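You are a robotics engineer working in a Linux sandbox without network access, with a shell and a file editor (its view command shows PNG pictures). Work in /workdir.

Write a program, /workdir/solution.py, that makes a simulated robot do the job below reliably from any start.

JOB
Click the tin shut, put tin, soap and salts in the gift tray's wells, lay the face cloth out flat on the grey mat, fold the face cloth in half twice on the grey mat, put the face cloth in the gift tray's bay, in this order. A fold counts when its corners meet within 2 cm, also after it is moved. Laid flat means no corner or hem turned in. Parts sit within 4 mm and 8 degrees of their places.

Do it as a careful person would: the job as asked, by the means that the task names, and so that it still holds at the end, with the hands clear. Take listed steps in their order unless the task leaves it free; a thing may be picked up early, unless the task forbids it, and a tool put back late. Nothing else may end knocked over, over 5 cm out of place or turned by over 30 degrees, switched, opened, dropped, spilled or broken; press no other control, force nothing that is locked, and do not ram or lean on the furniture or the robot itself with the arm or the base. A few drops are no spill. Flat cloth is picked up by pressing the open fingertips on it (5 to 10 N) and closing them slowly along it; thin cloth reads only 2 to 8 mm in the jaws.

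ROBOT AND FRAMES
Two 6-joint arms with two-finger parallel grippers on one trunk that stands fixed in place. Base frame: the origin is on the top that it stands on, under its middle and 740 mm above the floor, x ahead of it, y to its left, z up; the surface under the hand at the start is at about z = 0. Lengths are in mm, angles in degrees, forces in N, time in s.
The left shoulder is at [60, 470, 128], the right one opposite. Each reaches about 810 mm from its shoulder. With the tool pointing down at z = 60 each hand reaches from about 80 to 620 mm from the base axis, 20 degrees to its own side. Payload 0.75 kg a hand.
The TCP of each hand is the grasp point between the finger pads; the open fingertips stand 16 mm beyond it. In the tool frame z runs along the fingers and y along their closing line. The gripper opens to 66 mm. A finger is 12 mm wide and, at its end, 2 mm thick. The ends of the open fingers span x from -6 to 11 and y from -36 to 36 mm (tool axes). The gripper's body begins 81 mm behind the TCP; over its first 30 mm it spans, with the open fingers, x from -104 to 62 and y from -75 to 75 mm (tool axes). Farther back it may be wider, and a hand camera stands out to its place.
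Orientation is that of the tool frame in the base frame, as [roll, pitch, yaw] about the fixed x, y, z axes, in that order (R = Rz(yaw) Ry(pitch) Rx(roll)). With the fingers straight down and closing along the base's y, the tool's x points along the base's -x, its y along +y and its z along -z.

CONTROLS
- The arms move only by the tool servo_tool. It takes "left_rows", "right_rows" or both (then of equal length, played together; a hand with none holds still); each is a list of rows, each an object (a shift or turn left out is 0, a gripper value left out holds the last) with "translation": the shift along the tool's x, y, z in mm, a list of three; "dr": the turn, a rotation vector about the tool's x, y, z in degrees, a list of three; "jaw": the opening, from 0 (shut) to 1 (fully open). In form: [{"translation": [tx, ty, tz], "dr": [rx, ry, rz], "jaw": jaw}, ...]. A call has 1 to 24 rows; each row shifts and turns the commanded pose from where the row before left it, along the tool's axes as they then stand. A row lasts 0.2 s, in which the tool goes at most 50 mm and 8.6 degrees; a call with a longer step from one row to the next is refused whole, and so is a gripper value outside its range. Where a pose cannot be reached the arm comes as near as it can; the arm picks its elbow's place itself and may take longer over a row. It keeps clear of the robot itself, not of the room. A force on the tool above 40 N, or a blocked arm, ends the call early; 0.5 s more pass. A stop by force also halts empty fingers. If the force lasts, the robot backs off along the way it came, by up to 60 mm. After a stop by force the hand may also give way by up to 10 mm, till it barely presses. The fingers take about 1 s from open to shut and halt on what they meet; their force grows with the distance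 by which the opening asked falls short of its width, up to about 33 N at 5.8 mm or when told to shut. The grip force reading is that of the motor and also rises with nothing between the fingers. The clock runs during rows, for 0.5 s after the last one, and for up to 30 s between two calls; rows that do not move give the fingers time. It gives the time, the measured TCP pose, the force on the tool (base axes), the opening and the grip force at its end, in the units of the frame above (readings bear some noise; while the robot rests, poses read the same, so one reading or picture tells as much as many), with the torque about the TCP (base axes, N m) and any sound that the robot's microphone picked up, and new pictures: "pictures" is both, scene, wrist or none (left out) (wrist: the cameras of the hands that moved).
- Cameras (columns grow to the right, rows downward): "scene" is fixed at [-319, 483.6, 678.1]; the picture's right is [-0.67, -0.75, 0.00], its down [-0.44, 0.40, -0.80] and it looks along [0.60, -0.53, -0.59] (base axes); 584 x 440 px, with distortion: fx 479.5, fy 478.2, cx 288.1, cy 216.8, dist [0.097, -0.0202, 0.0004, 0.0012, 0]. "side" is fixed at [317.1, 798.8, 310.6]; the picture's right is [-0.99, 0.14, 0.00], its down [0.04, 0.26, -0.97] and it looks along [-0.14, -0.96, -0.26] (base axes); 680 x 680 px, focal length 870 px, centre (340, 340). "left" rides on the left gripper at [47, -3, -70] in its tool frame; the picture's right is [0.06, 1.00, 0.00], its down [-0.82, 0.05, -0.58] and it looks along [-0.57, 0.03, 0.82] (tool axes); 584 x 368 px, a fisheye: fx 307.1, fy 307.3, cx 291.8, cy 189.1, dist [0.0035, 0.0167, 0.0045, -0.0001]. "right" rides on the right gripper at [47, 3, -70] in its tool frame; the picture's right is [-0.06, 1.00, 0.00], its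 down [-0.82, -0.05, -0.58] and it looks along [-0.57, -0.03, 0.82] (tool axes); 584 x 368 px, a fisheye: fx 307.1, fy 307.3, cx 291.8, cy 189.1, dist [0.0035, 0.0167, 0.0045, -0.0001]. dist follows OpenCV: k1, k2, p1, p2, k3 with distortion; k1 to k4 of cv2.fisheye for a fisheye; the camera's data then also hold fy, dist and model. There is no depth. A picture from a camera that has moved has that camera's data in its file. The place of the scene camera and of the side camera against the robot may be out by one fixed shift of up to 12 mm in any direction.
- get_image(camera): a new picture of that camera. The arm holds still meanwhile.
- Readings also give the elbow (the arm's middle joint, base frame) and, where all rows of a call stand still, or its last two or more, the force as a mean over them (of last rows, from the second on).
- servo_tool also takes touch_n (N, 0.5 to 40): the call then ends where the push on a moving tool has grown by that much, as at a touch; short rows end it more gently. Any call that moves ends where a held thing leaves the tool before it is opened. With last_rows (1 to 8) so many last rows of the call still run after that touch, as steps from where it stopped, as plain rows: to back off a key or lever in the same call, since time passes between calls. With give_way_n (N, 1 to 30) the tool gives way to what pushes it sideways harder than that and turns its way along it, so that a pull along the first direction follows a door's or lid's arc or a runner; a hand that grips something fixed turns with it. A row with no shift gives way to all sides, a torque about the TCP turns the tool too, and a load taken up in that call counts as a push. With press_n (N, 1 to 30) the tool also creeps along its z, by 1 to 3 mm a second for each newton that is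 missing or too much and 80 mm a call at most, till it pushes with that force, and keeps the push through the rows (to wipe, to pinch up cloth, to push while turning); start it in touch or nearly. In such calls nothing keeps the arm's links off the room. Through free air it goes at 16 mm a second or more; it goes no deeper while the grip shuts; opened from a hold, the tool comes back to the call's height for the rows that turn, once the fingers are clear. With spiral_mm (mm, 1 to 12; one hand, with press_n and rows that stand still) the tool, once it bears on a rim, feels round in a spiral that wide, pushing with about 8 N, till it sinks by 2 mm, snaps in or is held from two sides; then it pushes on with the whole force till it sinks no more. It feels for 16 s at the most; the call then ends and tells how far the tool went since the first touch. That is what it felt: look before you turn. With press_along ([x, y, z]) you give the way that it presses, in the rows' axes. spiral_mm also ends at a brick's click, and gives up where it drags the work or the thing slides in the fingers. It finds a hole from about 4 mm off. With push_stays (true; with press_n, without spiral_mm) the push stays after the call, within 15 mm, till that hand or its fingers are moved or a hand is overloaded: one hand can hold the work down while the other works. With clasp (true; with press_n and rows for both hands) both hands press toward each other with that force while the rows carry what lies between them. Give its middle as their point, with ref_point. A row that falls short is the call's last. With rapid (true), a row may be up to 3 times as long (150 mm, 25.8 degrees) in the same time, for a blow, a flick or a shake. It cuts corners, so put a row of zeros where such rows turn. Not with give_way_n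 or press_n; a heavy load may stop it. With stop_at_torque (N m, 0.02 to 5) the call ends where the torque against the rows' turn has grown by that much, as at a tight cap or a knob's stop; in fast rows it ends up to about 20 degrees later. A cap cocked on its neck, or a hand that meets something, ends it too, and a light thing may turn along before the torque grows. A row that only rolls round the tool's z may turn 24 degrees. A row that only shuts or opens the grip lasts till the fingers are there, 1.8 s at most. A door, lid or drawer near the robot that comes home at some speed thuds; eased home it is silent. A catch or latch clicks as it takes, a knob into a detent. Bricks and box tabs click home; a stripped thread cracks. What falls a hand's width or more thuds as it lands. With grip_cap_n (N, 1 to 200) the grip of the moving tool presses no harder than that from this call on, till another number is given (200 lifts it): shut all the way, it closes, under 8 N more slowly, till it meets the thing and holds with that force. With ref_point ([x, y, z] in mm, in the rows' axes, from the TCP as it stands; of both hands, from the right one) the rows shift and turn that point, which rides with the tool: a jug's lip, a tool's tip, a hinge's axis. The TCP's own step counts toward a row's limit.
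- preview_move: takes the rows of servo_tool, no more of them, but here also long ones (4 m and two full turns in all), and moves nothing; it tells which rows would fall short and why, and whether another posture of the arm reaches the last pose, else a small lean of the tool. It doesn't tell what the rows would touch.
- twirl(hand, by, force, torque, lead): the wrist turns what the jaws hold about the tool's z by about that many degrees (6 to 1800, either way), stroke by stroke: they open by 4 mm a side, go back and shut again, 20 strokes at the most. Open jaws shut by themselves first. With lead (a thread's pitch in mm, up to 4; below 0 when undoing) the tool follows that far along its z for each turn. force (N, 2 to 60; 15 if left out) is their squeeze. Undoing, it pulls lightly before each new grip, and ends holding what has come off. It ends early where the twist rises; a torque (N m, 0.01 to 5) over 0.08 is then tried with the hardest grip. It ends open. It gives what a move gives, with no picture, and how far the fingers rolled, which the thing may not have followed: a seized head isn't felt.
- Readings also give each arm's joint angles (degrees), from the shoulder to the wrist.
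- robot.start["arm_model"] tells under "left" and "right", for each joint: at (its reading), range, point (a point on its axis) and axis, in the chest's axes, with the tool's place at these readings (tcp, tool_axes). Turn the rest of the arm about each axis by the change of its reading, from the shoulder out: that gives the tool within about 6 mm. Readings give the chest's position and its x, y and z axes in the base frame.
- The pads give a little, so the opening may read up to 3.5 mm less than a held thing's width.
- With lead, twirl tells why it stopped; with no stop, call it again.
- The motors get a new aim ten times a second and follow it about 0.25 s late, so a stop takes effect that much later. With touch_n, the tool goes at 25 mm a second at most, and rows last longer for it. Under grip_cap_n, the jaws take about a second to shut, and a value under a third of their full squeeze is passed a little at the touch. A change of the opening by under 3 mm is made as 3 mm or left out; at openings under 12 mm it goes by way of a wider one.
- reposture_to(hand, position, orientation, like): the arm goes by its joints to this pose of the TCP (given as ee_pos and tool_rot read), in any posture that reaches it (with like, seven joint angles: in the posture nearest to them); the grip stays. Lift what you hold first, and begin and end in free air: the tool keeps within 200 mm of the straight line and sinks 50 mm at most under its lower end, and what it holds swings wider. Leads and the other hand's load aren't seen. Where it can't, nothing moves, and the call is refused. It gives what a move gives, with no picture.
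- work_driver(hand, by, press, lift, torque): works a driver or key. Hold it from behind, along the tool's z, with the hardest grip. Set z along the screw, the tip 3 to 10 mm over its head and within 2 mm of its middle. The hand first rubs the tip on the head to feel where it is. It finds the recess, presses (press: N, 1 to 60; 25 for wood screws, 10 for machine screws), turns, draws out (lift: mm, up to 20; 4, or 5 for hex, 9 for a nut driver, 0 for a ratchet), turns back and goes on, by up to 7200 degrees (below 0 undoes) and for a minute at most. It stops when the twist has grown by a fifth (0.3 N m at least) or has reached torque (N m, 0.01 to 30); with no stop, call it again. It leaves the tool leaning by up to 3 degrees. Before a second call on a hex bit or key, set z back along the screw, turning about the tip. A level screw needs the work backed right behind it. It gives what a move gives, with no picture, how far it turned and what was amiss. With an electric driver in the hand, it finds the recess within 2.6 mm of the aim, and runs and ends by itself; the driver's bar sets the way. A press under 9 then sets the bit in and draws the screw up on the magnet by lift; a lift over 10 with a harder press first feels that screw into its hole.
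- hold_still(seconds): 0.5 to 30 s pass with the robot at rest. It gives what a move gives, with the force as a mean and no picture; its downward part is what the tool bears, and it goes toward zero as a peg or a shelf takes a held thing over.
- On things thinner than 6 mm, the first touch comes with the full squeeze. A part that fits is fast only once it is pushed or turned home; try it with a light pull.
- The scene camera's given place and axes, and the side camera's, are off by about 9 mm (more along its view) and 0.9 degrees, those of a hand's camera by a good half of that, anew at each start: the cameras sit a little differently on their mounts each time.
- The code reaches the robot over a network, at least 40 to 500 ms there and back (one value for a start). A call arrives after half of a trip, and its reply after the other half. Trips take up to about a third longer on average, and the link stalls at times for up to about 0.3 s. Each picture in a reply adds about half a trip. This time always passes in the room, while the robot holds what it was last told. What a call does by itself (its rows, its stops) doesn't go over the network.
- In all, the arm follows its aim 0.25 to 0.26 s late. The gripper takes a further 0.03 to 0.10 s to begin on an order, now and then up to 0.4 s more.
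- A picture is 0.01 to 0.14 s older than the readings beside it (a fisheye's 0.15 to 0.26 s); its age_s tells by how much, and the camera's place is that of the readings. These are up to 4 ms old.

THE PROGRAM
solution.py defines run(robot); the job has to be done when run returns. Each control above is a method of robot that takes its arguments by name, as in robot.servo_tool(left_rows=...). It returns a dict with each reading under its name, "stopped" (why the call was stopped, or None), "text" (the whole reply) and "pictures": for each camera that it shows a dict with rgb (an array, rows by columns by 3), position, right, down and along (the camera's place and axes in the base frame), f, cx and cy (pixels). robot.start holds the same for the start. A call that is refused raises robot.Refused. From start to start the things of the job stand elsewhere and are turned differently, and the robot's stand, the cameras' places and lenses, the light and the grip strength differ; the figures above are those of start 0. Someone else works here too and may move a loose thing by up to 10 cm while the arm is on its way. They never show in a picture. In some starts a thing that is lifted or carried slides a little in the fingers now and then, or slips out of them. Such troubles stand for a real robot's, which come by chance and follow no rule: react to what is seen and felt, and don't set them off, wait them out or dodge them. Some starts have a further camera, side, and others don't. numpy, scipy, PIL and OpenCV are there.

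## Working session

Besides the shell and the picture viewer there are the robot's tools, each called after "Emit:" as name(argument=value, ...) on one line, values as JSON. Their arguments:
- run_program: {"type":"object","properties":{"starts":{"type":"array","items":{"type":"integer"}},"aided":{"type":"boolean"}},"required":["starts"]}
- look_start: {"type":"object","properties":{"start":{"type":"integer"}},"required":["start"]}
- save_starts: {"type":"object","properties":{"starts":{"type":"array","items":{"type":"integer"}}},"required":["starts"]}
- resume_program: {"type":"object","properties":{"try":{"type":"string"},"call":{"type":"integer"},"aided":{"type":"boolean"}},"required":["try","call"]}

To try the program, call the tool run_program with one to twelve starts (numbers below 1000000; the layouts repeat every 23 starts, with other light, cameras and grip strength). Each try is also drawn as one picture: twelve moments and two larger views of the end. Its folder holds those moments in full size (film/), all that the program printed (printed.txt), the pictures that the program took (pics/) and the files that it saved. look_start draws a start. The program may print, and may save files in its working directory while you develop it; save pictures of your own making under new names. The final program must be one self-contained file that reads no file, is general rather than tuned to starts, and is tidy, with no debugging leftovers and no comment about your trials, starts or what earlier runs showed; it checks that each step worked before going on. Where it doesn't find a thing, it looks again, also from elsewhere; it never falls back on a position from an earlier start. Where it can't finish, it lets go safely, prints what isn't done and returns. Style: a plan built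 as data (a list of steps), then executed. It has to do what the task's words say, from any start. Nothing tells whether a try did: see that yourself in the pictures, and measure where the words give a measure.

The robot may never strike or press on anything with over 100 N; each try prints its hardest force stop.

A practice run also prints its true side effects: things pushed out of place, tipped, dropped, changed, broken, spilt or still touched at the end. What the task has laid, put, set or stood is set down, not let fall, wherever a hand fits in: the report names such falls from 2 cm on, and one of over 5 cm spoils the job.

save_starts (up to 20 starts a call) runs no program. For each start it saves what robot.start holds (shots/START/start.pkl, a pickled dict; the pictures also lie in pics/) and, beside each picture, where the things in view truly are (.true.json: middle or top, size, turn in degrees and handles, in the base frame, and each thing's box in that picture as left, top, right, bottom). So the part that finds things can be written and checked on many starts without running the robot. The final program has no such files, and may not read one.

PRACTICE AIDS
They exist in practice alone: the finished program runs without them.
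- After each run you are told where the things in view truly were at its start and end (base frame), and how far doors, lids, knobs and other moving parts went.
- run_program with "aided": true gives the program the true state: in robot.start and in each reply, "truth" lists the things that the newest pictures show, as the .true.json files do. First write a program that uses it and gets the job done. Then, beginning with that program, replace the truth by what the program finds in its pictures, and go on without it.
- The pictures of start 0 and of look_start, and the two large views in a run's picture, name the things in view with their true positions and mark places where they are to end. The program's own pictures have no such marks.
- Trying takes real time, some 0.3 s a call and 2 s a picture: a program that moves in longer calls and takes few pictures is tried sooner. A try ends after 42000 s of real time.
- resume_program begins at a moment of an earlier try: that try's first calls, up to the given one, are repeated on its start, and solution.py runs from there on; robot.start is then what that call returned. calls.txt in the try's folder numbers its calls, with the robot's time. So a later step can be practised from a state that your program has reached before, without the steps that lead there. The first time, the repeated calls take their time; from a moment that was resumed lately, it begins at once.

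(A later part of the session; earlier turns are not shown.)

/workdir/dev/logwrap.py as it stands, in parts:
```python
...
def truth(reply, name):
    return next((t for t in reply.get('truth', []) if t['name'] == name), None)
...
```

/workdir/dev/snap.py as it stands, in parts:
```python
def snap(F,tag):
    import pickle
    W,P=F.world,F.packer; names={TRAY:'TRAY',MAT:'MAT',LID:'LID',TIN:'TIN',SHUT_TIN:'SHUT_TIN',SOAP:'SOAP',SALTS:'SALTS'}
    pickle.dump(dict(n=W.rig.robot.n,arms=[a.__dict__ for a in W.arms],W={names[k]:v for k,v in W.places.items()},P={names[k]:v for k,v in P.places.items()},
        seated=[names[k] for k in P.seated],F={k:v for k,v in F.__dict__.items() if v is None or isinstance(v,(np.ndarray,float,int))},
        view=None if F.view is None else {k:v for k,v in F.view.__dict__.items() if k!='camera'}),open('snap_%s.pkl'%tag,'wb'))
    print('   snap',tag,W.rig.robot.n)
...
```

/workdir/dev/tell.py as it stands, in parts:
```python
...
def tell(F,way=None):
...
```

```bash
cd /workdir && cat dev/t48.py; cat dev/t49.py; T=free python3 dev/t48.py 71 74; python3 dev/t49.py 71 74; head -c 1200 runs/075_start393/calls.txt; tail -25 runs/075_start393/calls.txt
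```

```text
import sys,re,glob,numpy as np
np.set_printoptions(suppress=True,linewidth=200,precision=1)
def q(l): return np.array([[int(x) for x in m] for m in re.findall(r'(-?\d+),(-?\d+),(-?\d+)',l)[:4]],float)
def four(l):
    m=re.search(r'<4:(\d+) al\[(.*?)\] ac\[(.*?)\] z\[(.*?)\]',l)
    return None if not m else (int(m[1]),np.array([m[k].split() for k in(2,3,4)],float).T)
f=lambda v:' '.join('%3.0f'%x for x in np.ravel(v))
def desc(Q): return '%s |%s |%s'%(f((Q[0]-Q[1])[:2]),f((Q[2]-Q[3])[:2]),f((Q[:2].mean(0)-Q[2:].mean(0))[:2]))
import os; TAGS=os.environ.get('T','bay').split(',')
print('start variant         | fold1 R(s,x) L(s,x) | max c0-c1 | c2-c3 | mov-lie  z0 || bay max ...'); R=[]
for run in sys.argv[1:]:
  for d in sorted(glob.glob('/workdir/runs/%03d_*'%int(run)),key=lambda d:int(d.split('start')[1])):
    T=[l[1:].strip() for l in open(d+'/trace.txt') if l.startswith('!')]; g=lambda t:[l for l in T if l.startswith(t)]
    row='%3s %-16s'%(d.split('start')[1],' '.join(g('V')[0].split()[2:]) if g('V') else '')
    D=[l for l in g('done') if not four(l)]
    if D: Q=q(D[-1]); a,b=Q[1]-Q[0],Q[2]-Q[3]; row+='|'+f([a[1],a[0],b[1],b[0]])
    else: row+='|'+' '*15
    for tag in (g('wiped') or g('done'),*(g(t) for t in TAGS)):
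        if tag and four(tag[-1]): m,Q=four(tag[-1]); row+=' ||%3d: %s z%2d'%(m,desc(Q),Q[0,2])
    print(row,*g('trouble'),*g('could'))
import sys,re,glob,numpy as np
exec(open('/workdir/dev/t48.py').read().split('import os')[0])
print('start | mat al | mat ac | took gap z | hang z | laid gap z | d_al | d_ac')
for run in sys.argv[1:]:
  for d in sorted(glob.glob('/workdir/runs/%03d_*'%int(run)),key=lambda d:int(d.split('start')[1])):
    T=[l[1:].strip() for l in open(d+'/trace.txt') if l.startswith('!')]; g=lambda t:[l for l in T if l.startswith(t)]
    try:
        st=g('stack')[-1]; Q=q(st); Q[:,:2]-=Q[:,:2].mean(0); tk=four(g('took')[-1])[1]; h=four(g('hang')[-1])[1]; la=four(g('laid')[-1])[1]; m,fr=four((g('free') or g('bay'))[-1])
    except Exception as e: continue
    D=np.linalg.norm(Q[:,None,:2]-Q[None,:,:2],axis=-1).max()
    print('%3s %s %2.0f>%2d|%s|%s|%4s%s|%s|%4s%s|%s|%s'%(d.split('start')[1],st.split(']')[0][7:].split()[3:4],D,m,f(Q[:,0]),f(Q[:,1]),g('took')[-1].split()[1],f(tk[:,2]),f(h[:,2]-h[:,2].min()),g('laid')[-1].split()[1],f(la[:,2]),f(fr[:,0]-Q[:,0]),f(fr[:,1]-Q[:,1])))
start variant         | fold1 R(s,x) L(s,x) | max c0-c1 | c2-c3 | mov-lie  z0 || bay max ...
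278                 |  5   6   3  -5 || 16: -16   4 |  3   4 |  2   2 z23 || 17: -11   6 |  5  -1 |  9   4 z30
279                 | 10   9   6 -11 || 13: -13   2 |  6   7 | -4   2 z21 || 16: -10   4 | 13  -3 |  4  -4 z30
284                 |  9   8   4 -11 || 14: -11   6 |  7  10 | -5   2 z22 || 14: -13   0 |  8   5 | -2  -4 z29
286                 | 13  10   7 -13 || 15: -12   2 | 10  12 | -2  -2 z25 || 18:  -8   2 | 16  -1 |  4  -8 z33
287                 | 14  10   6 -16 || 17: -10   5 |  8  15 |  0   5 z22 || 12: -10   0 | 10   5 |  2  -6 z29
290                 |  9   7   6  -8 || 14: -11   8 |  7   6 | -5  -2 z23 || 17: -11   1 |  9   5 | -3  -9 z31
291                 | 10   7   5 -12 || 14: -13   6 |  7  10 | -3  -2 z24 || 15:  -8   5 | 10  -4 |  0  -8 z32
292                 |  5   4   3  -6 || 13: -13   0 |  3   5 |  1   4 z21 || 17: -14   2 |  8   4 |  6   0 z31
295                 | 11  11   7  -8 || 17: -14   6 |  6   6 |  0  10 z25 || 15: -14   6 | 11  -3 |  2   2 z33
300                 | 13  11   9 -14 || 17:  -7   7 | 11  14 | -1  -0 z24 || 19:  -4   7 | 18   5 |  4  -7 z28
304                 | 10   6   8 -10 || 14: -13   4 |  6   8 | -4   2 z23 || 18:  -8   5 |  8 -11 |  2  -7 z30
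305                 |  9   4   9 -10 || 13: -11  -1 |  9   9 | -1  -1 z23 || 19:  -9  -3 | 13  -1 |  7  -9 z35
368                 |  9   5   3 -13 || 25: -22   7 |  5  12 | -8   8 z31 || 22: -15   4 | 17   8 |  5   6 z38
371                 | 13  11   8 -13 || 15: -13   2 |  0   9 | -4   6 z27 || 14:  -8   6 |  8   0 |  6   4 z34
372                 |  9   7   7 -12 || 18: -14   3 |  5   9 | -8   3 z24 || 19: -12  -3 |  8  -1 | -4 -11 z30
375                 |  9   6   6 -11 || 14: -13   4 |  6   9 | -2   6 z23 || 19: -10   4 | 12   3 |  8  -2 z30
377                 |  9   6   3 -10 || 14: -13   5 |  4   7 | -2   3 z24 || 17: -10   5 | 10  -5 |  6  -1 z30
379                 |  9   7   3 -10 || 16: -14   3 |  5   8 | -4   6 z24 || 15: -12   8 |  8   1 | -2   4 z34
380                 | 12  22   8   1 || 23:  -3  24 |  8  -2 |-12  -4 z25 || 28:  -5  28 | 11   3 | -5  -4 z30
382                 | 10   9   4 -11 || 21: -18   3 |  4  10 | -8   8 z23 || 19: -12   3 | 15   5 |  0  11 z31
385                 | 12  10   8 -11 || 15: -11   5 |  8   9 | -6  -1 z23 || 13:  -7   3 |  8   2 | -2  -8 z36
386                 |  9   8   3 -11 || 20: -20   1 |  5  10 | -6   2 z22 || 16: -14   0 | 11  12 | -0  -2 z31
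389                 | 12  11   6  -9 || 13: -12   6 |  6   7 | -2   6 z23 || 13:  -9   9 | 12   2 |  2   4 z34
390                 |  9  10   6  -6 || 15: -12   9 |  7   4 | -2   4 z23 || 15:  -8  10 | 13   1 |  4   2 z33
start | mat al | mat ac | took gap z | hang z | laid gap z | d_al | d_ac
278 ['-94.'] 16>17| -7   9   1  -3|  2  -2   2  -2|13.1 49  25  18  13| 34  10   4   0|11.0 63  35  32  28|  6   1  -3  -4|  2   0  -4   0
279 ['-89.'] 13>16| -8   5   5  -1|  2   0   2  -4|14.8 47  31  18   9| 38  23   5   0|11.6 62  47  29  24|  5   2   0  -7| -2  -4  -2   8
284 ['-91.'] 14>14| -8   4   6  -0|  4  -2   4  -6|11.2 47  46  34  11| 37  35  23   0|10.4 61  59  45  24|  0   2  -0  -2| -6   0   0   5
286 ['-92.'] 16>18| -7   5   6  -4|  0  -2   7  -5|14.4 49  24  17  11| 38  13   5   0|13.3 65  41  32  28|  5   1   0  -6| -3  -3  -4   9
287 ['-90.'] 17>12| -5   5   4  -4|  5   0   5 -10|14.4 37  40  27   3| 32  34  22   0| 9.2 54  55  43  23|  1   1   0  -2| -8  -3   0  10
290 ['-90.'] 14>17| -8   3   6  -1|  2  -5   4  -2|15.4 48  32  28  13| 37  20  15   0|13.4 62  48  43  20|  1   1   0  -2| -6  -0   3   4
291 ['-93.'] 14>15| -8   5   5  -1|  2  -4   6  -4|10.1 48  39  31  21| 27  18   9   0| 8.8 62  58  45  36|  4  -1   0  -4| -2  -2  -4  10
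292 ['-94.'] 13>17| -6   7   1  -3|  2   2   1  -4|13.1 48  28  16  12| 36  16   3   0|12.0 63  44  31  28|  2   3  -0  -4| -1  -3   1   2
295 ['-93.'] 17>15| -7   7   3  -3|  8   2  -2  -9|10.5 34  36  33   6| 27  29  26   0| 8.8 46  48  45  19|  1   1   1  -4| -4  -4  -1   9
300 ['-92.'] 18>19| -4   2   6  -5|  3  -4   7  -7|13.2 42  35  26  14| 28  21  12   0|11.8 56  49  41  28|  4   2   1  -6| -3  -3  -1   8
304 ['-91.'] 14>18| -9   4   5  -1|  2  -0   4  -6|14.0 47  41  23  12| 36  28  10   0| 9.1 62  57  32  27|  6   1  -2  -4| -4  -6  -6  14
305 ['83.'] 13>19| -6   5   5  -4| -1   0   5  -4|11.5 50  33  18   8| 41  25   9   0| 8.8 64  51  32  23|  5   3  -2  -6| -5  -3  -1   9
368 ['-90.'] 25>22|-16   6   6   2|  7   1   2 -10|12.2 35  34  24  18| 16  18   5   0| 8.2 51  52  39  26| 10   4  -0 -14| -2   0  -1   3
371 ['-109.'] 15>14| -7   5   3  -1|  6   0   0  -8|11.7 42  40  26  12| 28  29  14   0|10.3 54  53  39  24|  6   2  -2  -6| -2  -2  -2   6
372 ['-89.'] 18>19|-12   2   6   2|  2   0   4  -6|10.9 46  44  32   5| 41  39  30   0|10.2 60  58  48  15|  4   2  -0  -4| -8  -4   2  12
375 ['-90.'] 14>19| -8   5   4  -2|  5   1   2  -7|10.8 37  30  22  10| 27  17  10   0| 8.9 50  40  34  23|  7   4  -2  -8| -4  -4   0   6
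377 ['-91.'] 13>17| -7   6   3  -1|  3   0   3  -6|13.4 45  43  18  11| 34  36   3   0| 8.6 58  61  28  23|  5   2  -1  -7| -1  -3  -5   9
379 ['-90.'] 16>15|-10   4   4   0|  5   2   1  -7|12.6 38  40  35  11| 27  30  24   0|11.2 55  58  52  27|  2   0   0  -4|  1  -4  -2   5
380 ['-88.'] 24>28| -8  -3  10   1|  9 -14   1   3|11.6 24  28  22  16|  7  11   6   0|10.0 37  41  35  28|  3   3  -2  -4|  3  -2   3  -2
382 ['-97.'] 21>19|-12   5   6   1|  7   2   0 -10|11.0 33  34  31  13| 20  21  19   0| 9.0 47  48  45  26|  6   1   1  -9| -0   2  -3   2
385 ['-91.'] 15>13| -8   3   7  -1|  2  -3   5  -4|13.3 48  22  16  13| 35   9   3   0|11.5 66  40  33  30|  3  -1  -2  -2| -5  -3   0   7
386 ['-92.'] 20>16|-14   6   6   2|  0   0   4  -6|12.0 46  45  33  16| 31  30  17   0|10.6 61  60  47  30|  6   0   0  -6| -2  -2   2   0
389 ['-93.'] 13>13| -7   5   4  -2|  6  -0   1  -6|12.0 37  41  33  19| 17  21  14   0|10.9 49  53  46  31|  4   1   1  -5|  1  -2  -2   3
390 ['-87.'] 15>15| -8   6   4  -2|  6  -2   0  -4|12.7 45  46  15  12| 35  38   2   0|10.3 58  60  23  23|  6   0   0  -6|  0  -2   0   3
1 2.3 s servo_tool
2 5.0 s servo_tool
3 9.2 s servo_tool
4 13.6 s servo_tool
5 18.2 s servo_tool
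6 22.7 s servo_tool
7 27.1 s servo_tool
8 32.0 s servo_tool
9 36.3 s servo_tool
10 41.0 s servo_tool
11 45.6 s servo_tool
12 52.0 s servo_tool
13 54.1 s servo_tool
14 57.0 s servo_tool
15 63.2 s servo_tool
16 67.9 s servo_tool
17 72.1 s servo_tool
18 74.3 s servo_tool
19 75.6 s servo_tool
20 76.7 s servo_tool
21 77.9 s servo_tool
22 79.4 s servo_tool
23 82.2 s servo_tool
24 84.9 s servo_tool
25 86.1 s servo_tool
26 87.2 s servo_tool
27 88.3 s servo_tool
28 93.5 s servo_tool
29 94.6 s servo_tool
30 95.7 s servo_tool
31 97.2 s servo_tool
32 98.9 s servo_tool
33 100.2 s servo_tool
34 101.3 s servo_tool
35 104.4 s servo_tool
36 105.9 s servo_tool
37 107.2 s servo_tool
38 109.0 s servo_tool
39 110.5 s servo_tool
40 111.6 s servo_tool
41 112.8 s servo_tool
42 114.3 s servo_tool
43 117.4 s servo_tool
44 118.7 s servo_tool
45 119.8 s servo_tool
46 121.0 s servo_tool
47 126.1 s servo_tool
48 127.2 s servo_tool
49 128.4 s servo_tool
50 129.9 s servo_tool
51 131.2 s servo_tool
52 134.0 s servo_tool
53 136.0 s servo_tool
54 137.9 s servo_tool
55 139.0 s servo_tool
56 140.1 s servo_tool
57 141.8 s s148 375.9 s servo_tool
149 379.3 s servo_tool
150 381.9 s servo_tool
151 384.4 s servo_tool
152 386.5 s servo_tool
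153 389.4 s servo_tool
154 392.2 s servo_tool
155 394.6 s servo_tool
156 400.6 s servo_tool
157 402.7 s servo_tool
158 407.9 s servo_tool
159 409.3 s servo_tool
160 410.3 s servo_tool
161 413.7 s servo_tool
162 416.0 s servo_tool
163 419.8 s servo_tool
164 423.7 s servo_tool
165 428.2 s servo_tool
166 430.5 s servo_tool
167 431.8 s servo_tool
168 437.4 s servo_tool
169 438.7 s servo_tool
170 441.5 s servo_tool
171 442.7 s servo_tool
172 447.3 s servo_tool
```

```bash
cd /workdir && cat src/z_plan.py; cat dev/e28.py; cat dev/tell.py; cat dev/snap.py; cat dev/build.sh dev/final.sh
```

```text
# ---------------------------------------------------------------- the plan

Step = namedtuple("Step", "name action mend", defaults=[None])
MOST_MENDS = 4
UNREADABLE = (ValueError, ArithmeticError, IndexError, cv2.error)  # raised by a picture with too little in it


def plan(world):
    """The steps in their order. After a trouble, a step's `mend` tells which action to go on from."""
    packer = Packer(world)
    folder = Folder(world, packer)
    return [
        Step("find the gift tray and the grey mat", world.survey),
        Step("click the tin shut", packer.shut_tin),
        Step("put the tin in its well", partial(packer.fill_well, SHUT_TIN)),
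        Step("put the soap in its well", partial(packer.fill_well, SOAP)),
        Step("put the salts in their well", partial(packer.fill_well, SALTS)),
        Step("make room on the mat", folder.make_room),
        Step("lay the face cloth out flat", folder.lay_flat, folder.next_action),
        Step("fold the face cloth in half", folder.fold_once, folder.next_action),
        Step("fold the face cloth in half again", folder.fold_twice, folder.next_action),
        Step("put the face cloth in the bay", folder.pack, folder.next_action),
        Step("have the gift tray where it stood", packer.put_tray_back),
        Step("have the face cloth still folded", folder.inspect),
    ]


def clear_hands(world):
    """Set down whatever is held, let go, and take both hands up and away."""
    rig = world.rig
    for arm in world.arms:
        if arm.gap > 2 and arm.grip > 2:
            rig.go(arm, shifted(arm.goal, up=min(8 - arm.goal[2], 0)), touch_n=12)
            rig.stay([arm], 3, jaw=min(arm.gap + 30, FULL_GAP))
        if arm.goal[2] < 90:
            rig.go(arm, world.within_reach(arm, shifted(arm.goal, up=95 - arm.goal[2])), speed=100)
    for arm in world.arms[::-1]:
        world.travel(arm, world.rest_pose(arm))


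def run(robot):
    world = World(Rig(robot))
    steps = plan(world)
    index, mends, troubled = 0, 0, False
    while index < len(steps):
        try:
            if troubled:
                index = [step.action for step in steps].index(steps[index].mend())
            steps[index].action()
            index, troubled = index + 1, False
        except (Trouble, robot.Refused, *UNREADABLE) as trouble:
            print("! could not " + steps[index].name + ":", trouble)
            clear_hands(world)
            mends, troubled = mends + 1, True
            if steps[index].mend is None or mends > MOST_MENDS:
                print("! not done:", "; ".join(step.name for step in steps[index:]))
                return
    clear_hands(world)

_plan=plan
def plan(W):
    steps=_plan(W); F=steps[6].action.__self__; n=variant(); print('! V',n,*VARY(n)); out=[]
    for k,name in ((6,'lay_flat'),(7,'fold_once'),(8,'fold_twice'),(9,'pack')):
        def wrapped(k=k,f=getattr(F,name)):
            snap(F,str(k)); print('! step',f.__name__[:3],'%.0f'%W.rig.reply['time_s']) if k==6 else 0; f()
        setattr(F,name,wrapped); steps[k]=steps[k]._replace(action=wrapped)
    return steps
VARY=lambda n:()
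ECHO=0

def corners_now(rig,cam='side'):
    r=rig.robot
    o=r.get_image(camera=cam if cam in r.start['pictures'] else 'scene'); t=truth(o,'face cloth')
    if t is None: t=truth(r.get_image(camera='scene'),'face cloth')
    return t
def tell(F,way=None):
    t=corners_now(F.world.rig)
    if t is None: return 'unseen'
    C=np.array(t['own_corners']); print('   cloth',C.astype(int).tolist(),t['lies_open'],t['top_z'])
    D=norm(C[:,None,:2]-C[None,:,:2]); o=t['lies_open']
    if D.max()<120:
        a=np.array([0,1.]) if way is None else way; Q=(C[:,:2]-C[:,:2].mean(0))@np.array([a,-across(a)]).T
        return '<4:%.0f al%s ac%s z%s top%.0f>'%(D.max(),Q[:,0].round().astype(int),Q[:,1].round().astype(int),C[:,2].astype(int),t['top_z'])
    if max(D[1,2],D[0,3])<60: return '<2: %s %s>'%((C[2]-C[1]).astype(int),(C[3]-C[0]).astype(int))
    return '<%.2f %s>'%(o,norm(C-np.roll(C,-1,0)).round().astype(int))

def snap(F,tag):
    import pickle
    W,P=F.world,F.packer; names={TRAY:'TRAY',MAT:'MAT',LID:'LID',TIN:'TIN',SHUT_TIN:'SHUT_TIN',SOAP:'SOAP',SALTS:'SALTS'}
    pickle.dump(dict(n=W.rig.robot.n,arms=[a.__dict__ for a in W.arms],W={names[k]:v for k,v in W.places.items()},P={names[k]:v for k,v in P.places.items()},
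        seated=[names[k] for k in P.seated],F={k:v for k,v in F.__dict__.items() if v is None or isinstance(v,(np.ndarray,float,int))},
        view=None if F.view is None else {k:v for k,v in F.view.__dict__.items() if k!='camera'}),open('snap_%s.pkl'%tag,'wb'))
    print('   snap',tag,W.rig.robot.n)
def restore(robot,run,s,tag):
    import pickle
    d=pickle.load(open('/workdir/runs/%03d_start%d/snap_%s.pkl'%(run,s,tag),'rb')); rig=Rig.__new__(Rig); rig.robot,rig.reply,rig.snaps=robot,robot.start,0
    rig.left,rig.right=Arm.__new__(Arm),Arm.__new__(Arm)
    for a,x in zip((rig.left,rig.right),d['arms']): a.__dict__=x; a.update(robot.start)
    W=World(rig); g=globals(); W.places={g[k]:v for k,v in d['W'].items()}; P=Packer(W); P.places={g[k]:v for k,v in d['P'].items()}; P.seated={g[k] for k in d['seated']}
    F=Folder(W,P); F.__dict__.update(d['F'])
    if d['view']: F.view=ClothView.__new__(ClothView); F.view.__dict__=d['view']
    return F
#!/bin/bash
# usage: build.sh [experiment file]   (with logging wrapper)
cd /workdir
if [ -n "$1" ]; then cat src/[a-y]_*.py dev/cals.py "$@" dev/logwrap.py > solution.py; else cat src/[a-z]_*.py dev/logwrap.py > solution.py; fi
python3 -c "import ast;ast.parse(open('solution.py').read())"
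#!/bin/bash
# the self-contained program: no DEBUG lines, no wrapper
cd /workdir
cat src/[a-z]_*.py | grep -v '# DEBUG$' | sed 's/print("! /print("/' > solution.py
python3 -c "import ast;ast.parse(open('solution.py').read())" && wc -l solution.py && grep -n 'print(' solution.py
```

```bash
cd /workdir && cat dev/logwrap.py dev/w.py dev/rp.py; for s in 380 379 368; do echo == $s; sed -n '/snap 7/,/snap 9/p' runs/074_start$s/trace.txt | grep '^!' | cut -c1-200; done
```

```text
import pickle as _pickle, time as _time
np.set_printoptions(suppress=True, linewidth=200, precision=1)
class _Log:
    def __init__(s, robot):
        s._r = robot; s.start = robot.start; s.Refused = robot.Refused; s.n = 0
        s.f = open('log.pkl', 'wb'); s.t0 = _time.time(); s.note(dict(name='start', kw={}, out=robot.start))
    def note(s, rec):
        _pickle.dump(rec, s.f); s.f.flush()
    def __getattr__(s, name):
        def call(**kw):
            out = getattr(s._r, name)(**kw); s.n += 1; s._last = out
            s.note(dict(name=name, kw=kw, out=out, wall=_time.time() - s.t0))
            if name != 'preview_move' and 'time_s' in out:
                line = '#%d t%.1f w%.0f' % (s.n, out['time_s'], _time.time() - s.t0)
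                for h in ('left', 'right'):
                    if h + '_rows' in kw:
                        line += ' %s %s F%s g%.1f/%.0f' % (h[0].upper(), np.array(out[h + '_ee_pos']), np.array(out[h + '_ft_force']).round(0), out[h + '_finger_gap'], out[h + '_grasp_force'])
                extra = [l for l in out['text'].split('\n') if l and not l.startswith(('time_s', 'left_', 'right_', 'chest', 'left joints', 'right joints'))]
                print(line, list(out.get('pictures') or {}) or '', ' | '.join(extra)[:260], flush=True)
            else:
                print('#%d' % s.n, name, kw.get('camera', ''), flush=True)
            return out
        return call
def truth(reply, name):
    return next((t for t in reply.get('truth', []) if t['name'] == name), None)
_run = run
def run(robot):
    import sys, traceback
    real = sys.stdout; sys.stdout = open('trace.txt', 'w', buffering=1); log = _Log(robot)
    try:
        return _run(log)
    except BaseException:
        traceback.print_exc(file=sys.stdout); raise
    finally:
        sys.stdout.close(); sys.stdout = real
        print('wall %.0f s' % (_time.time() - log.t0), '|', ' / '.join(l.strip() for l in open('trace.txt') if l.startswith('!'))[:int(globals().get("ECHO",1500))])

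def trueC(F):
    t=corners_now(F.world.rig); return np.array(t['own_corners'],float) if t else np.zeros((4,3))
def uv(F,way,o=None):
    C=trueC(F); Q=(C[:,:2]-(C[:,:2].mean(0) if o is None else o))@np.array([way,-across(way)]).T
    print('   true',C.astype(int).tolist(),'way',np.round(way,4).tolist(),'o',None if o is None else np.round(o,1).tolist())
    return ' '.join('%d,%d,%d'%(round(a),round(b),round(z)) for (a,b),z in zip(Q,C[:,2]))
def variant():
    import fcntl
    with open('/workdir/tmp/count.txt','a+') as f:
        fcntl.flock(f,fcntl.LOCK_EX); f.seek(0); n=len(f.read()); f.write('x')
    return n
exec(open('/workdir/dev/lib.py').read()); exec(open('/workdir/dev/snap.py').read())
import ast,re
def marks(d):
    n=0; M=[]; last=None
    for l in open(d+'/trace.txt'):
        if l.startswith('#'): n=int(l.split()[0][1:])
        if l.startswith('   true'):
            a,b=l[8:].split(' way '); w,o=b.split(' o '); last=(np.array(ast.literal_eval(a),float)+.5*np.sign(np.array(ast.literal_eval(a))),np.array(ast.literal_eval(w)),ast.literal_eval(o.strip()))
        if l.startswith('!'): M.append((l[1:].split()[0],n,l[1:].strip(),last))
    return M
def state(run,s,L,n,cam,tag='8'):
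    i=next(i for i in range(n,-1,-1) if cam in (L[i]['out'].get('pictures') or {}) and 'left_ee_pos' in L[i]['out'])
    return restore(FakeRobot(L[i]['out']),run,s,tag)
def dots(im,c,P,col,r=3):
    for p in c.pixels(np.array(P,float)): cv2.circle(im,tuple(np.round(p).astype(int).tolist()),r,col,1)
== 380
!  plan 36 [(16, 45, 4), (0, 45, 8)] 2,-277,3 -273,-267,4 -271,7,3 5,0,5
!  corner [-1.7  0.8]
!  corner [-5.   5.5]
!  took [4.1, 7.0] [array([-4., -7.,  4.]), array([-3.,  0.,  2.])] -23,-276,3 -264,-262,6 -258,-1,7 -20,3,5
!  taut [array([388.9, -53.1,   6.5]), array([ 390.8, -275.1,   12.5])] -7,-276,3 -245,-261,17 -239,5,11 2,2,5
!  corner [-2.9  1.9]
!  corner [7.5 2.3]
!  apex ['38.5', '48.1'] -9,-278,3 -156,-266,107 -151,2,98 -1,0,5
!  down [array([ 1.,  0., -0.]), array([1., 1., 1.])] -9,-278,3 -68,-264,37 -53,4,38 -1,0,5
!  open -9,-278,3 -36,-243,63 -13,-3,48 -1,0,6
!  done -9,-278,3 13,-266,10 0,8,14 -1,0,4 <0.52 [ 27 274  13 278]>
!  strip [286. 139. 280. 144.] 5.1
!  plan 10 [(0, 45, 8)] -285,24,3 -274,1,10 1,-2,14 -7,0,4
!  corner [-1.3 -7.2]
!  took [7.8] [array([2., 2., 4.])] -283,33,8 -290,8,28 -26,-7,14 -35,-5,4
!  taut [array([ 190.3, -313.3,   17.1])] -258,29,22 -263,3,39 -1,-6,14 -10,-5,4
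!  corner [-5.9 -4.9]
!  apex ['40.2'] -154,31,112 -131,3,133 2,0,14 -7,1,4
!  down [array([-1.,  1., -0.])] -53,21,39 -13,-6,24 2,-1,12 -7,1,4
!  open -20,11,38 -12,-14,20 2,-1,14 -6,1,4
!  done -14,9,27 -12,-16,12 2,-1,10 -6,1,4 <4:25 al[-7 -5 10  2] ac[ 11 -14   0   3] z[27 12 10  4] top43>
!  wiped -14,7,25 -11,-16,12 2,-1,10 -6,1,4 <4:23 al[-7 -4 10  2] ac[ 10 -14   1   3] z[25 12 10  4] top43>
!  square [140. 151. 146. 143.] 10.4
== 379
!  plan 35 [(16, 45, 4), (0, 45, 8)] 4,-277,3 -271,-271,4 -272,4,3 3,0,5
!  corner [-2.1  2.9]
!  corner [-3.7  3. ]
!  took [4.3, 8.5] [array([-4., -7.,  2.]), array([-4.,  2.,  0.])] -21,-276,3 -263,-265,7 -259,-6,7 -20,2,5
!  taut [array([389.4, -53.7,   7.7]), array([ 393.2, -278.6,   10.9])] 2,-272,3 -244,-264,18 -240,1,13 -1,6,5
!  corner [1.  5.2]
!  corner [0.4 8.3]
!  apex ['42.1', '42.6'] 2,-277,3 -151,-271,109 -149,-8,101 0,1,5
!  down [array([ 1.,  1., -3.]), array([ 0., -1.,  1.])] 2,-277,3 -53,-269,37 -56,-3,33 1,1,5
!  open 2,-277,3 -8,-257,54 -20,-5,43 1,1,5
!  done 2,-277,3 9,-268,13 -9,4,15 1,1,6 <0.52 [ 16 273  14 278]>
!  strip [285. 140. 281. 137.] 5.1
!  plan 25 [(0, 45, 0)] -282,8,3 -273,0,13 0,7,15 -4,-3,6
!  corner [-5.5 -1.4]
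!  took [9.3] [array([-0.,  4.,  5.])] -288,20,3 -265,4,38 -19,3,15 -24,-7,6
!  taut [array([ 197.9, -323.4,   16.6])] -268,21,17 -246,2,49 -8,-4,15 -12,-13,6
!  corner [ -6.4 -10.8]
!  apex ['50.3'] -157,24,109 -126,13,142 2,2,15 -3,-7,6
!  down [array([-0.,  0.,  0.])] -62,20,49 -13,10,44 1,2,14 -3,-7,6
!  open -17,8,37 -3,7,33 1,2,14 -3,-7,6
!  done -13,6,22 1,2,16 1,1,10 -3,-7,5 <4:16 al[-9  5  5  0] ac[ 5  2  1 -7] z[22 16 10  5] top41>
!  wiped -13,6,24 1,2,16 1,1,10 -3,-7,5 <4:16 al[-9  5  5  0] ac[ 5  2  1 -7] z[24 16 10  5] top41>
!  square [142. 138. 145. 136.] 4.0
== 368
!  plan 37 [(12, 45, 4), (0, 45, 8)] 6,-276,3 -269,-276,4 -271,0,3 5,-1,5
!  corner [-2.7  0.9]
!  corner [-1.3  3.5]
!  took [4.0, 7.9] [array([-2., -4.,  5.]), array([-3.,  2.,  2.])] -18,-277,3 -261,-271,7 -257,-7,10 -21,1,5
!  taut [array([388.7, -44.5,   7.7]), array([ 389.5, -267.3,   10.4])] 4,-276,3 -239,-270,16 -235,-6,14 2,2,5
!  corner [-4.   3.3]
!  corner [1.5 6.6]
!  apex ['40.3', '42.1'] 0,-280,3 -152,-277,107 -152,-6,100 -2,-2,5
!  down [array([ 2., -0.,  1.]), array([ 1., -2.,  0.])] 0,-280,3 -59,-270,36 -56,-3,34 -2,-2,5
!  open 0,-280,3 -6,-255,50 -24,-8,43 -2,-2,5
!  done 0,-280,3 5,-271,13 -15,1,15 -2,-2,6 <0.52 [ 14 273  16 278]>
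!  strip [283. 143. 280. 138.] 5.7
!  lined [  0. -29.] [ -1. -24.] <0.52 [ 14 273  16 277]>
!  strip [286. 142. 284. 137.] 5.7
!  plan 15 [(0, 45, 4)] -285,4,3 -277,-2,13 -4,10,15 -8,-3,6
!  corner [-2.3 -0.4]
!  took [10.9] [array([0., 2., 5.])] -274,15,13 -285,11,29 -26,5,15 -31,-8,6
!  taut [array([ 193.8, -321.9,   16.9])] -251,14,24 -259,8,40 -3,2,15 -7,-11,6
!  corner [-5.3 -3.7]
!  apex ['45.1'] -155,24,117 -156,16,133 -1,6,15 -5,-7,6
!  down [array([ 0., -1.,  0.])] -53,24,49 -38,11,58 -1,6,14 -5,-7,6
!  open -25,15,44 -5,9,36 -1,6,15 -5,-7,6
!  done -19,11,29 -1,4,18 -1,5,10 -5,-7,6 <4:22 al[-12   6   6   1] ac[  7   1   2 -10] z[29 18 10  6] top45>
!  wiped -23,11,31 -1,4,18 -1,5,10 -5,-7,6 <4:25 al[-15   7   7   2] ac[  8   1   2 -10] z[31 18 10  6] top45>
!  square [143. 140. 147. 134.] 4.1
```

```bash
cd /workdir && cat src/e_cloth_view.py
```

```text
# ---------------------------------------------------------------- the cloth in pictures

CLOTH_SIDE, CLOTH_HEIGHT, LAYER = 280.0, 3.0, 6.0


def fit_line(points):
    """A point on the best line, its direction (first point to last) and the points' scatter."""
    middle = points.mean(0)
    _, spread, axes = np.linalg.svd(points - middle, full_matrices=False)
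    return middle, axes[0] * np.sign(axes[0] @ (points[-1] - points[0])), spread[1] / math.sqrt(len(points))


def meeting(point_a, way_a, point_b, way_b):
    return point_a + way_a * ((point_b - point_a) @ across(way_b)) / (way_a @ across(way_b) + 1e-9)


class Corner:
    """A corner of the cloth's outline; `flaw` is small for a true corner that lies flat."""

    def __init__(self, point, inward, angle, flaw):
        self.point, self.inward, self.angle, self.flaw = point, inward, angle, flaw

    def inside(self, depth):
        return self.point + depth * heading(self.inward)


def outside_polygon(points, polygon):
    """How far each point lies outside a polygon; below 0 inside it."""
    polygon = np.asarray(polygon, np.float32)
    return np.array([-cv2.pointPolygonTest(polygon, (float(x), float(y)), True) for x, y in points])


class Sheet:
    """The four-sided figure that fits an outline where it is `shown`. Its corners: far right, far left, near left,
    near right."""

    def __init__(self, outline, shown=slice(None)):
        corners = cv2.boxPoints(cv2.minAreaRect(outline.astype(np.float32))).astype(float)
        corners = np.array(sorted(corners, key=lambda corner: (bearing(corner - corners.mean(0)) + 90) % 360))
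        for reach in (16, 6, 4):
            lines = [self.edge(outline[shown], a, b, reach) for a, b in zip(corners, np.roll(corners, -1, 0))]
            corners = np.array([meeting(*lines[k - 1], *lines[k]) for k in range(4)])
        self.corners, self.middle = corners, corners.mean(0)
        self.sides = norm(np.roll(corners, -1, 0) - corners)
        self.ahead = unit(corners[0] + corners[1] - corners[2] - corners[3])
        self.size = np.array([self.sides[1::2].mean(), self.sides[::2].mean()])
        self.misfit = max(np.abs(outside_polygon(outline[shown], corners)).max(initial=0),
                          outside_polygon(corners, outline).max() - 2)

    @staticmethod
    def edge(outline, start, end, reach):
        way = unit(end - start)
        share = (outline - start) @ way / norm(end - start)
        near = (np.abs((outline - start) @ across(way)) < reach) & (np.abs(share - 0.5) < 0.44)
        return fit_line(outline[near][np.argsort(share[near])])[:2] if near.sum() > 12 else (start, way)

    def corner(self, index):
        return Corner(self.corners[index], bearing(self.middle - self.corners[index]), 90.0, 0.0)


class ClothView:
    """The cloth's outline on the table, anticlockwise in steps of 2 mm, from one picture."""

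    STEP = 2.0

    def __init__(self, camera, z=CLOTH_HEIGHT, surely=False):
        self.camera, self.clear = camera, clear_mask(camera.rgb, 3, surely)
        self.outline, self.open = np.zeros((0, 2)), np.zeros(0, bool)
        red, green, blue = np.moveaxis(cv2.GaussianBlur(camera.rgb, (0, 0), 0.8).astype(int), -1, 0)
        pink, glare = cloth_mask(camera.rgb), (red > 240) & (blue > 185) & (green - blue < 24)
        labels, _ = ndimage.label(pink | glare)
        patches = []
        for label in np.flatnonzero(np.bincount(labels[pink], minlength=1) > 300):
            pixels = np.argwhere(pink & (labels == label))[:, ::-1]
            middle = camera.on_plane(pixels.mean(0), z)
            if -120 < middle[0] < 620 and abs(middle[1]) < 750:
                patches.append((labels == label) & hull_mask(pixels, pink.shape))
        self.mask = ndimage.binary_fill_holes(max(patches, key=np.sum)) if patches else None
        if patches:
            self.trace(z)

    def trace(self, z):
        fine = cv2.resize(cv2.GaussianBlur(self.mask.astype(np.float32), (0, 0), 0.6), None, fx=3, fy=3)
        contours, _ = cv2.findContours((fine > 0.5).astype(np.uint8), cv2.RETR_EXTERNAL, cv2.CHAIN_APPROX_NONE)
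        pixels = ndimage.gaussian_filter1d((max(contours, key=len)[:, 0] - 1) / 3, 2, axis=0, mode="wrap")
        points = self.camera.on_plane(pixels, z)[:, :2]
        free = sample(self.clear.astype(np.uint8), pixels, 0) > 0
        if cv2.contourArea(points.astype(np.float32), True) < 0:
            points, free = points[::-1], free[::-1]
        along = np.r_[0, np.cumsum(np.minimum(norm(np.diff(points, axis=0)), 10))]
        marks = np.arange(0, along[-1], self.STEP)
        self.outline = np.stack([np.interp(marks, along, values) for values in points.T], -1)
        self.open = np.interp(marks, along, free) > 0.99

    @property
    def whole(self):
        return len(self.open) > 0 and self.open.mean() > 0.99

    @property
    def sheet(self):
        return Sheet(self.outline, ndimage.minimum_filter1d(self.open, 11, mode="wrap"))

    @property
    def area(self):
        return cv2.contourArea(self.outline.astype(np.float32)) if len(self.outline) else 0.0

    @property
    def middle(self):
        moments = cv2.moments(self.outline.astype(np.float32))
        return np.array([moments["m10"], moments["m01"]]) / moments["m00"]

    def front(self, way, depth):
        """The point `depth` inside the outline, straight that way from its middle."""
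        ray = self.middle + np.outer(np.arange(0, 260, 2.0), way)
        return ray[max(np.flatnonzero(outside_polygon(ray, self.outline) < -depth), default=0)]

    def corner_near(self, corner, legs, reach=45.0):
        """The corner expected near that point, whose two edges run about along `legs`; None if it does not show."""
        if not len(self.outline):
            return None
        normals = across(unit(np.roll(self.outline, -2, 0) - np.roll(self.outline, 2, 0)))
        ways = unit(legs)
        edges = [self.outline[self.open & (normals @ other > 0.85)] for other in ways[::-1]]
        shifts = np.arange(-reach, reach + 1, 3.0)
        best = (0.0, None)
        for angle in range(-16, 17, 2):
            axes = ways @ turn([0, 0, angle])[:2, :2].T
            votes = []
            for edge, order, length in zip(edges, (1, -1), norm(legs)):
                along, off = ((edge - corner) @ np.linalg.inv(axes[::order])).T
                within = (along > shifts[:, None] + 12) & (along < shifts[:, None] + length)
                votes.append(within @ np.exp(-((off[:, None] - shifts) / 3) ** 2))
            score = votes[0] * votes[1].T
            if score.max() > best[0]:
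                best = (score.max(), corner + shifts[list(np.unravel_index(score.argmax(), score.shape))] @ axes, axes)
        if best[0] < 40:
            return None
        _, corner, axes = best
        lines = []
        for edge, way, length in zip(edges, axes, norm(legs)):
            along = (edge - corner) @ way
            near = (np.abs((edge - corner) @ across(way)) < 4) & (along > 0) & (along < length)
            points = edge[near][np.argsort(along[near])]
            lines.append(fit_line(points)[:2] if np.ptp(along[near]) > 35 else (points.mean(0), way))
        return meeting(*lines[0], *lines[1])

    def full_square(self):
        """The corners of the square that the cloth would cover if it lay open."""
        best = (-1.0, None)
        for angle in range(90):
            axes = np.array([heading(angle), heading(angle + 90)])
            local = self.outline @ axes.T
            ends = np.array([np.percentile(local, 2, 0) + CLOTH_SIDE / 2, np.percentile(local, 98, 0) - CLOTH_SIDE / 2])
            for x, y in np.ndindex(2, 2):
                centre = np.array([ends[x, 0], ends[y, 1]])
                score = np.exp(-(outside_box(local, centre, (CLOTH_SIDE, CLOTH_SIDE)) / 4) ** 2).sum()
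                if score > best[0]:
                    best = (score, box_corners(centre, (CLOTH_SIDE, CLOTH_SIDE)) @ axes)
        return best[1]

    def corners(self, leg=34):
        """The outline's sharp corners, the best first."""
        count, far, near = len(self.outline), round(leg / self.STEP), 3
        if count < 4 * far:
            return []
        before, after = (unit(np.roll(self.outline, shift, 0) - self.outline) for shift in (7, -7))
        bend = np.where((across(after) * before).sum(1) > 0, (before * after).sum(1), -1)
        found = []
        for index in np.flatnonzero((bend > -0.62) & (bend == ndimage.maximum_filter1d(bend, 13, mode="wrap"))):
            legs = [(index + way * np.arange(near, far + 1)) % count for way in (-1, 1)]
            if not self.open[(index + np.arange(-10, 11)) % count].all():
                continue
            legs = [leg[np.logical_and.accumulate(self.open[leg])] for leg in legs]
            (point_a, way_a, scatter_a), (point_b, way_b, scatter_b) = (fit_line(self.outline[leg]) for leg in legs)
            point = meeting(point_a, way_a, point_b, way_b)
            angle = math.degrees(math.acos(np.clip(way_a @ way_b, -1, 1)))
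            flaw = abs(angle - 90) / 10 + scatter_a + scatter_b + norm(self.outline - point).min() / 2
            found.append(Corner(point, bearing(way_a + way_b), angle, flaw))
        return sorted(found, key=lambda corner: corner.flaw)
```

```bash
cd /workdir && cat > dev/passive.py <<'E'

def corners_now(rig,cam=None):
    return getattr(rig.robot,'_cloth',None)
E
python3 - <<'E'
s=open('/workdir/dev/logwrap.py').read()
if '_cloth' not in s:
    s=s.replace("s._r = robot; s.start","s._cloth = None; s._r = robot; s.start")
    s=s.replace("s._last = out\n","s._last = out; s._cloth = truth(out, 'face cloth') or s._cloth\n")
    open('/workdir/dev/logwrap.py','w').write(s)
E
cat > dev/pbuild.sh <<'E'
#!/bin/bash
# aided build that only listens to the truth (no extra calls): same timing as the final program
cd /workdir; : > tmp/count.txt; dev/build.sh dev/tell.py dev/passive.py dev/w.py dev/snap.py src/z_plan.py dev/e28.py "$@"
E
chmod +x dev/pbuild.sh; dev/pbuild.sh; grep -n "_cloth\b" solution.py | head; grep -n "CALS\|cals" src/*.py | head; head -c 300 dev/cals.py; df -h /workdir | tail -1
```

```text
2230:    return getattr(rig.robot,'_cloth',None)
2337:        s._cloth = None; s._r = robot; s.start = robot.start; s.Refused = robot.Refused; s.n = 0
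2343:            out = getattr(s._r, name)(**kw); s.n += 1; s._last = out; s._cloth = truth(out, 'face cloth') or s._cloth

KEYS={0: (-319.0, 483.6, 678.1), 1: (-288.0, -849.2, 1051.0), 2: (-234.0, -729.6, 652.3), 3: (-241.9, -686.0, 851.5), 4: (-314.9, -649.2, 853.2), 5: (-382.0, 434.5, 632.9), 6: (-305.4, 316.1, 856.5), 7: (-295.0, -1318.8, 1330.3), 8: (150.8, 647.8, 885.3), 9: (-207.4, -1016.2, 1090.2), 10: (-198.3, /dev/vda        252G  7.0G   75G   9% /
```

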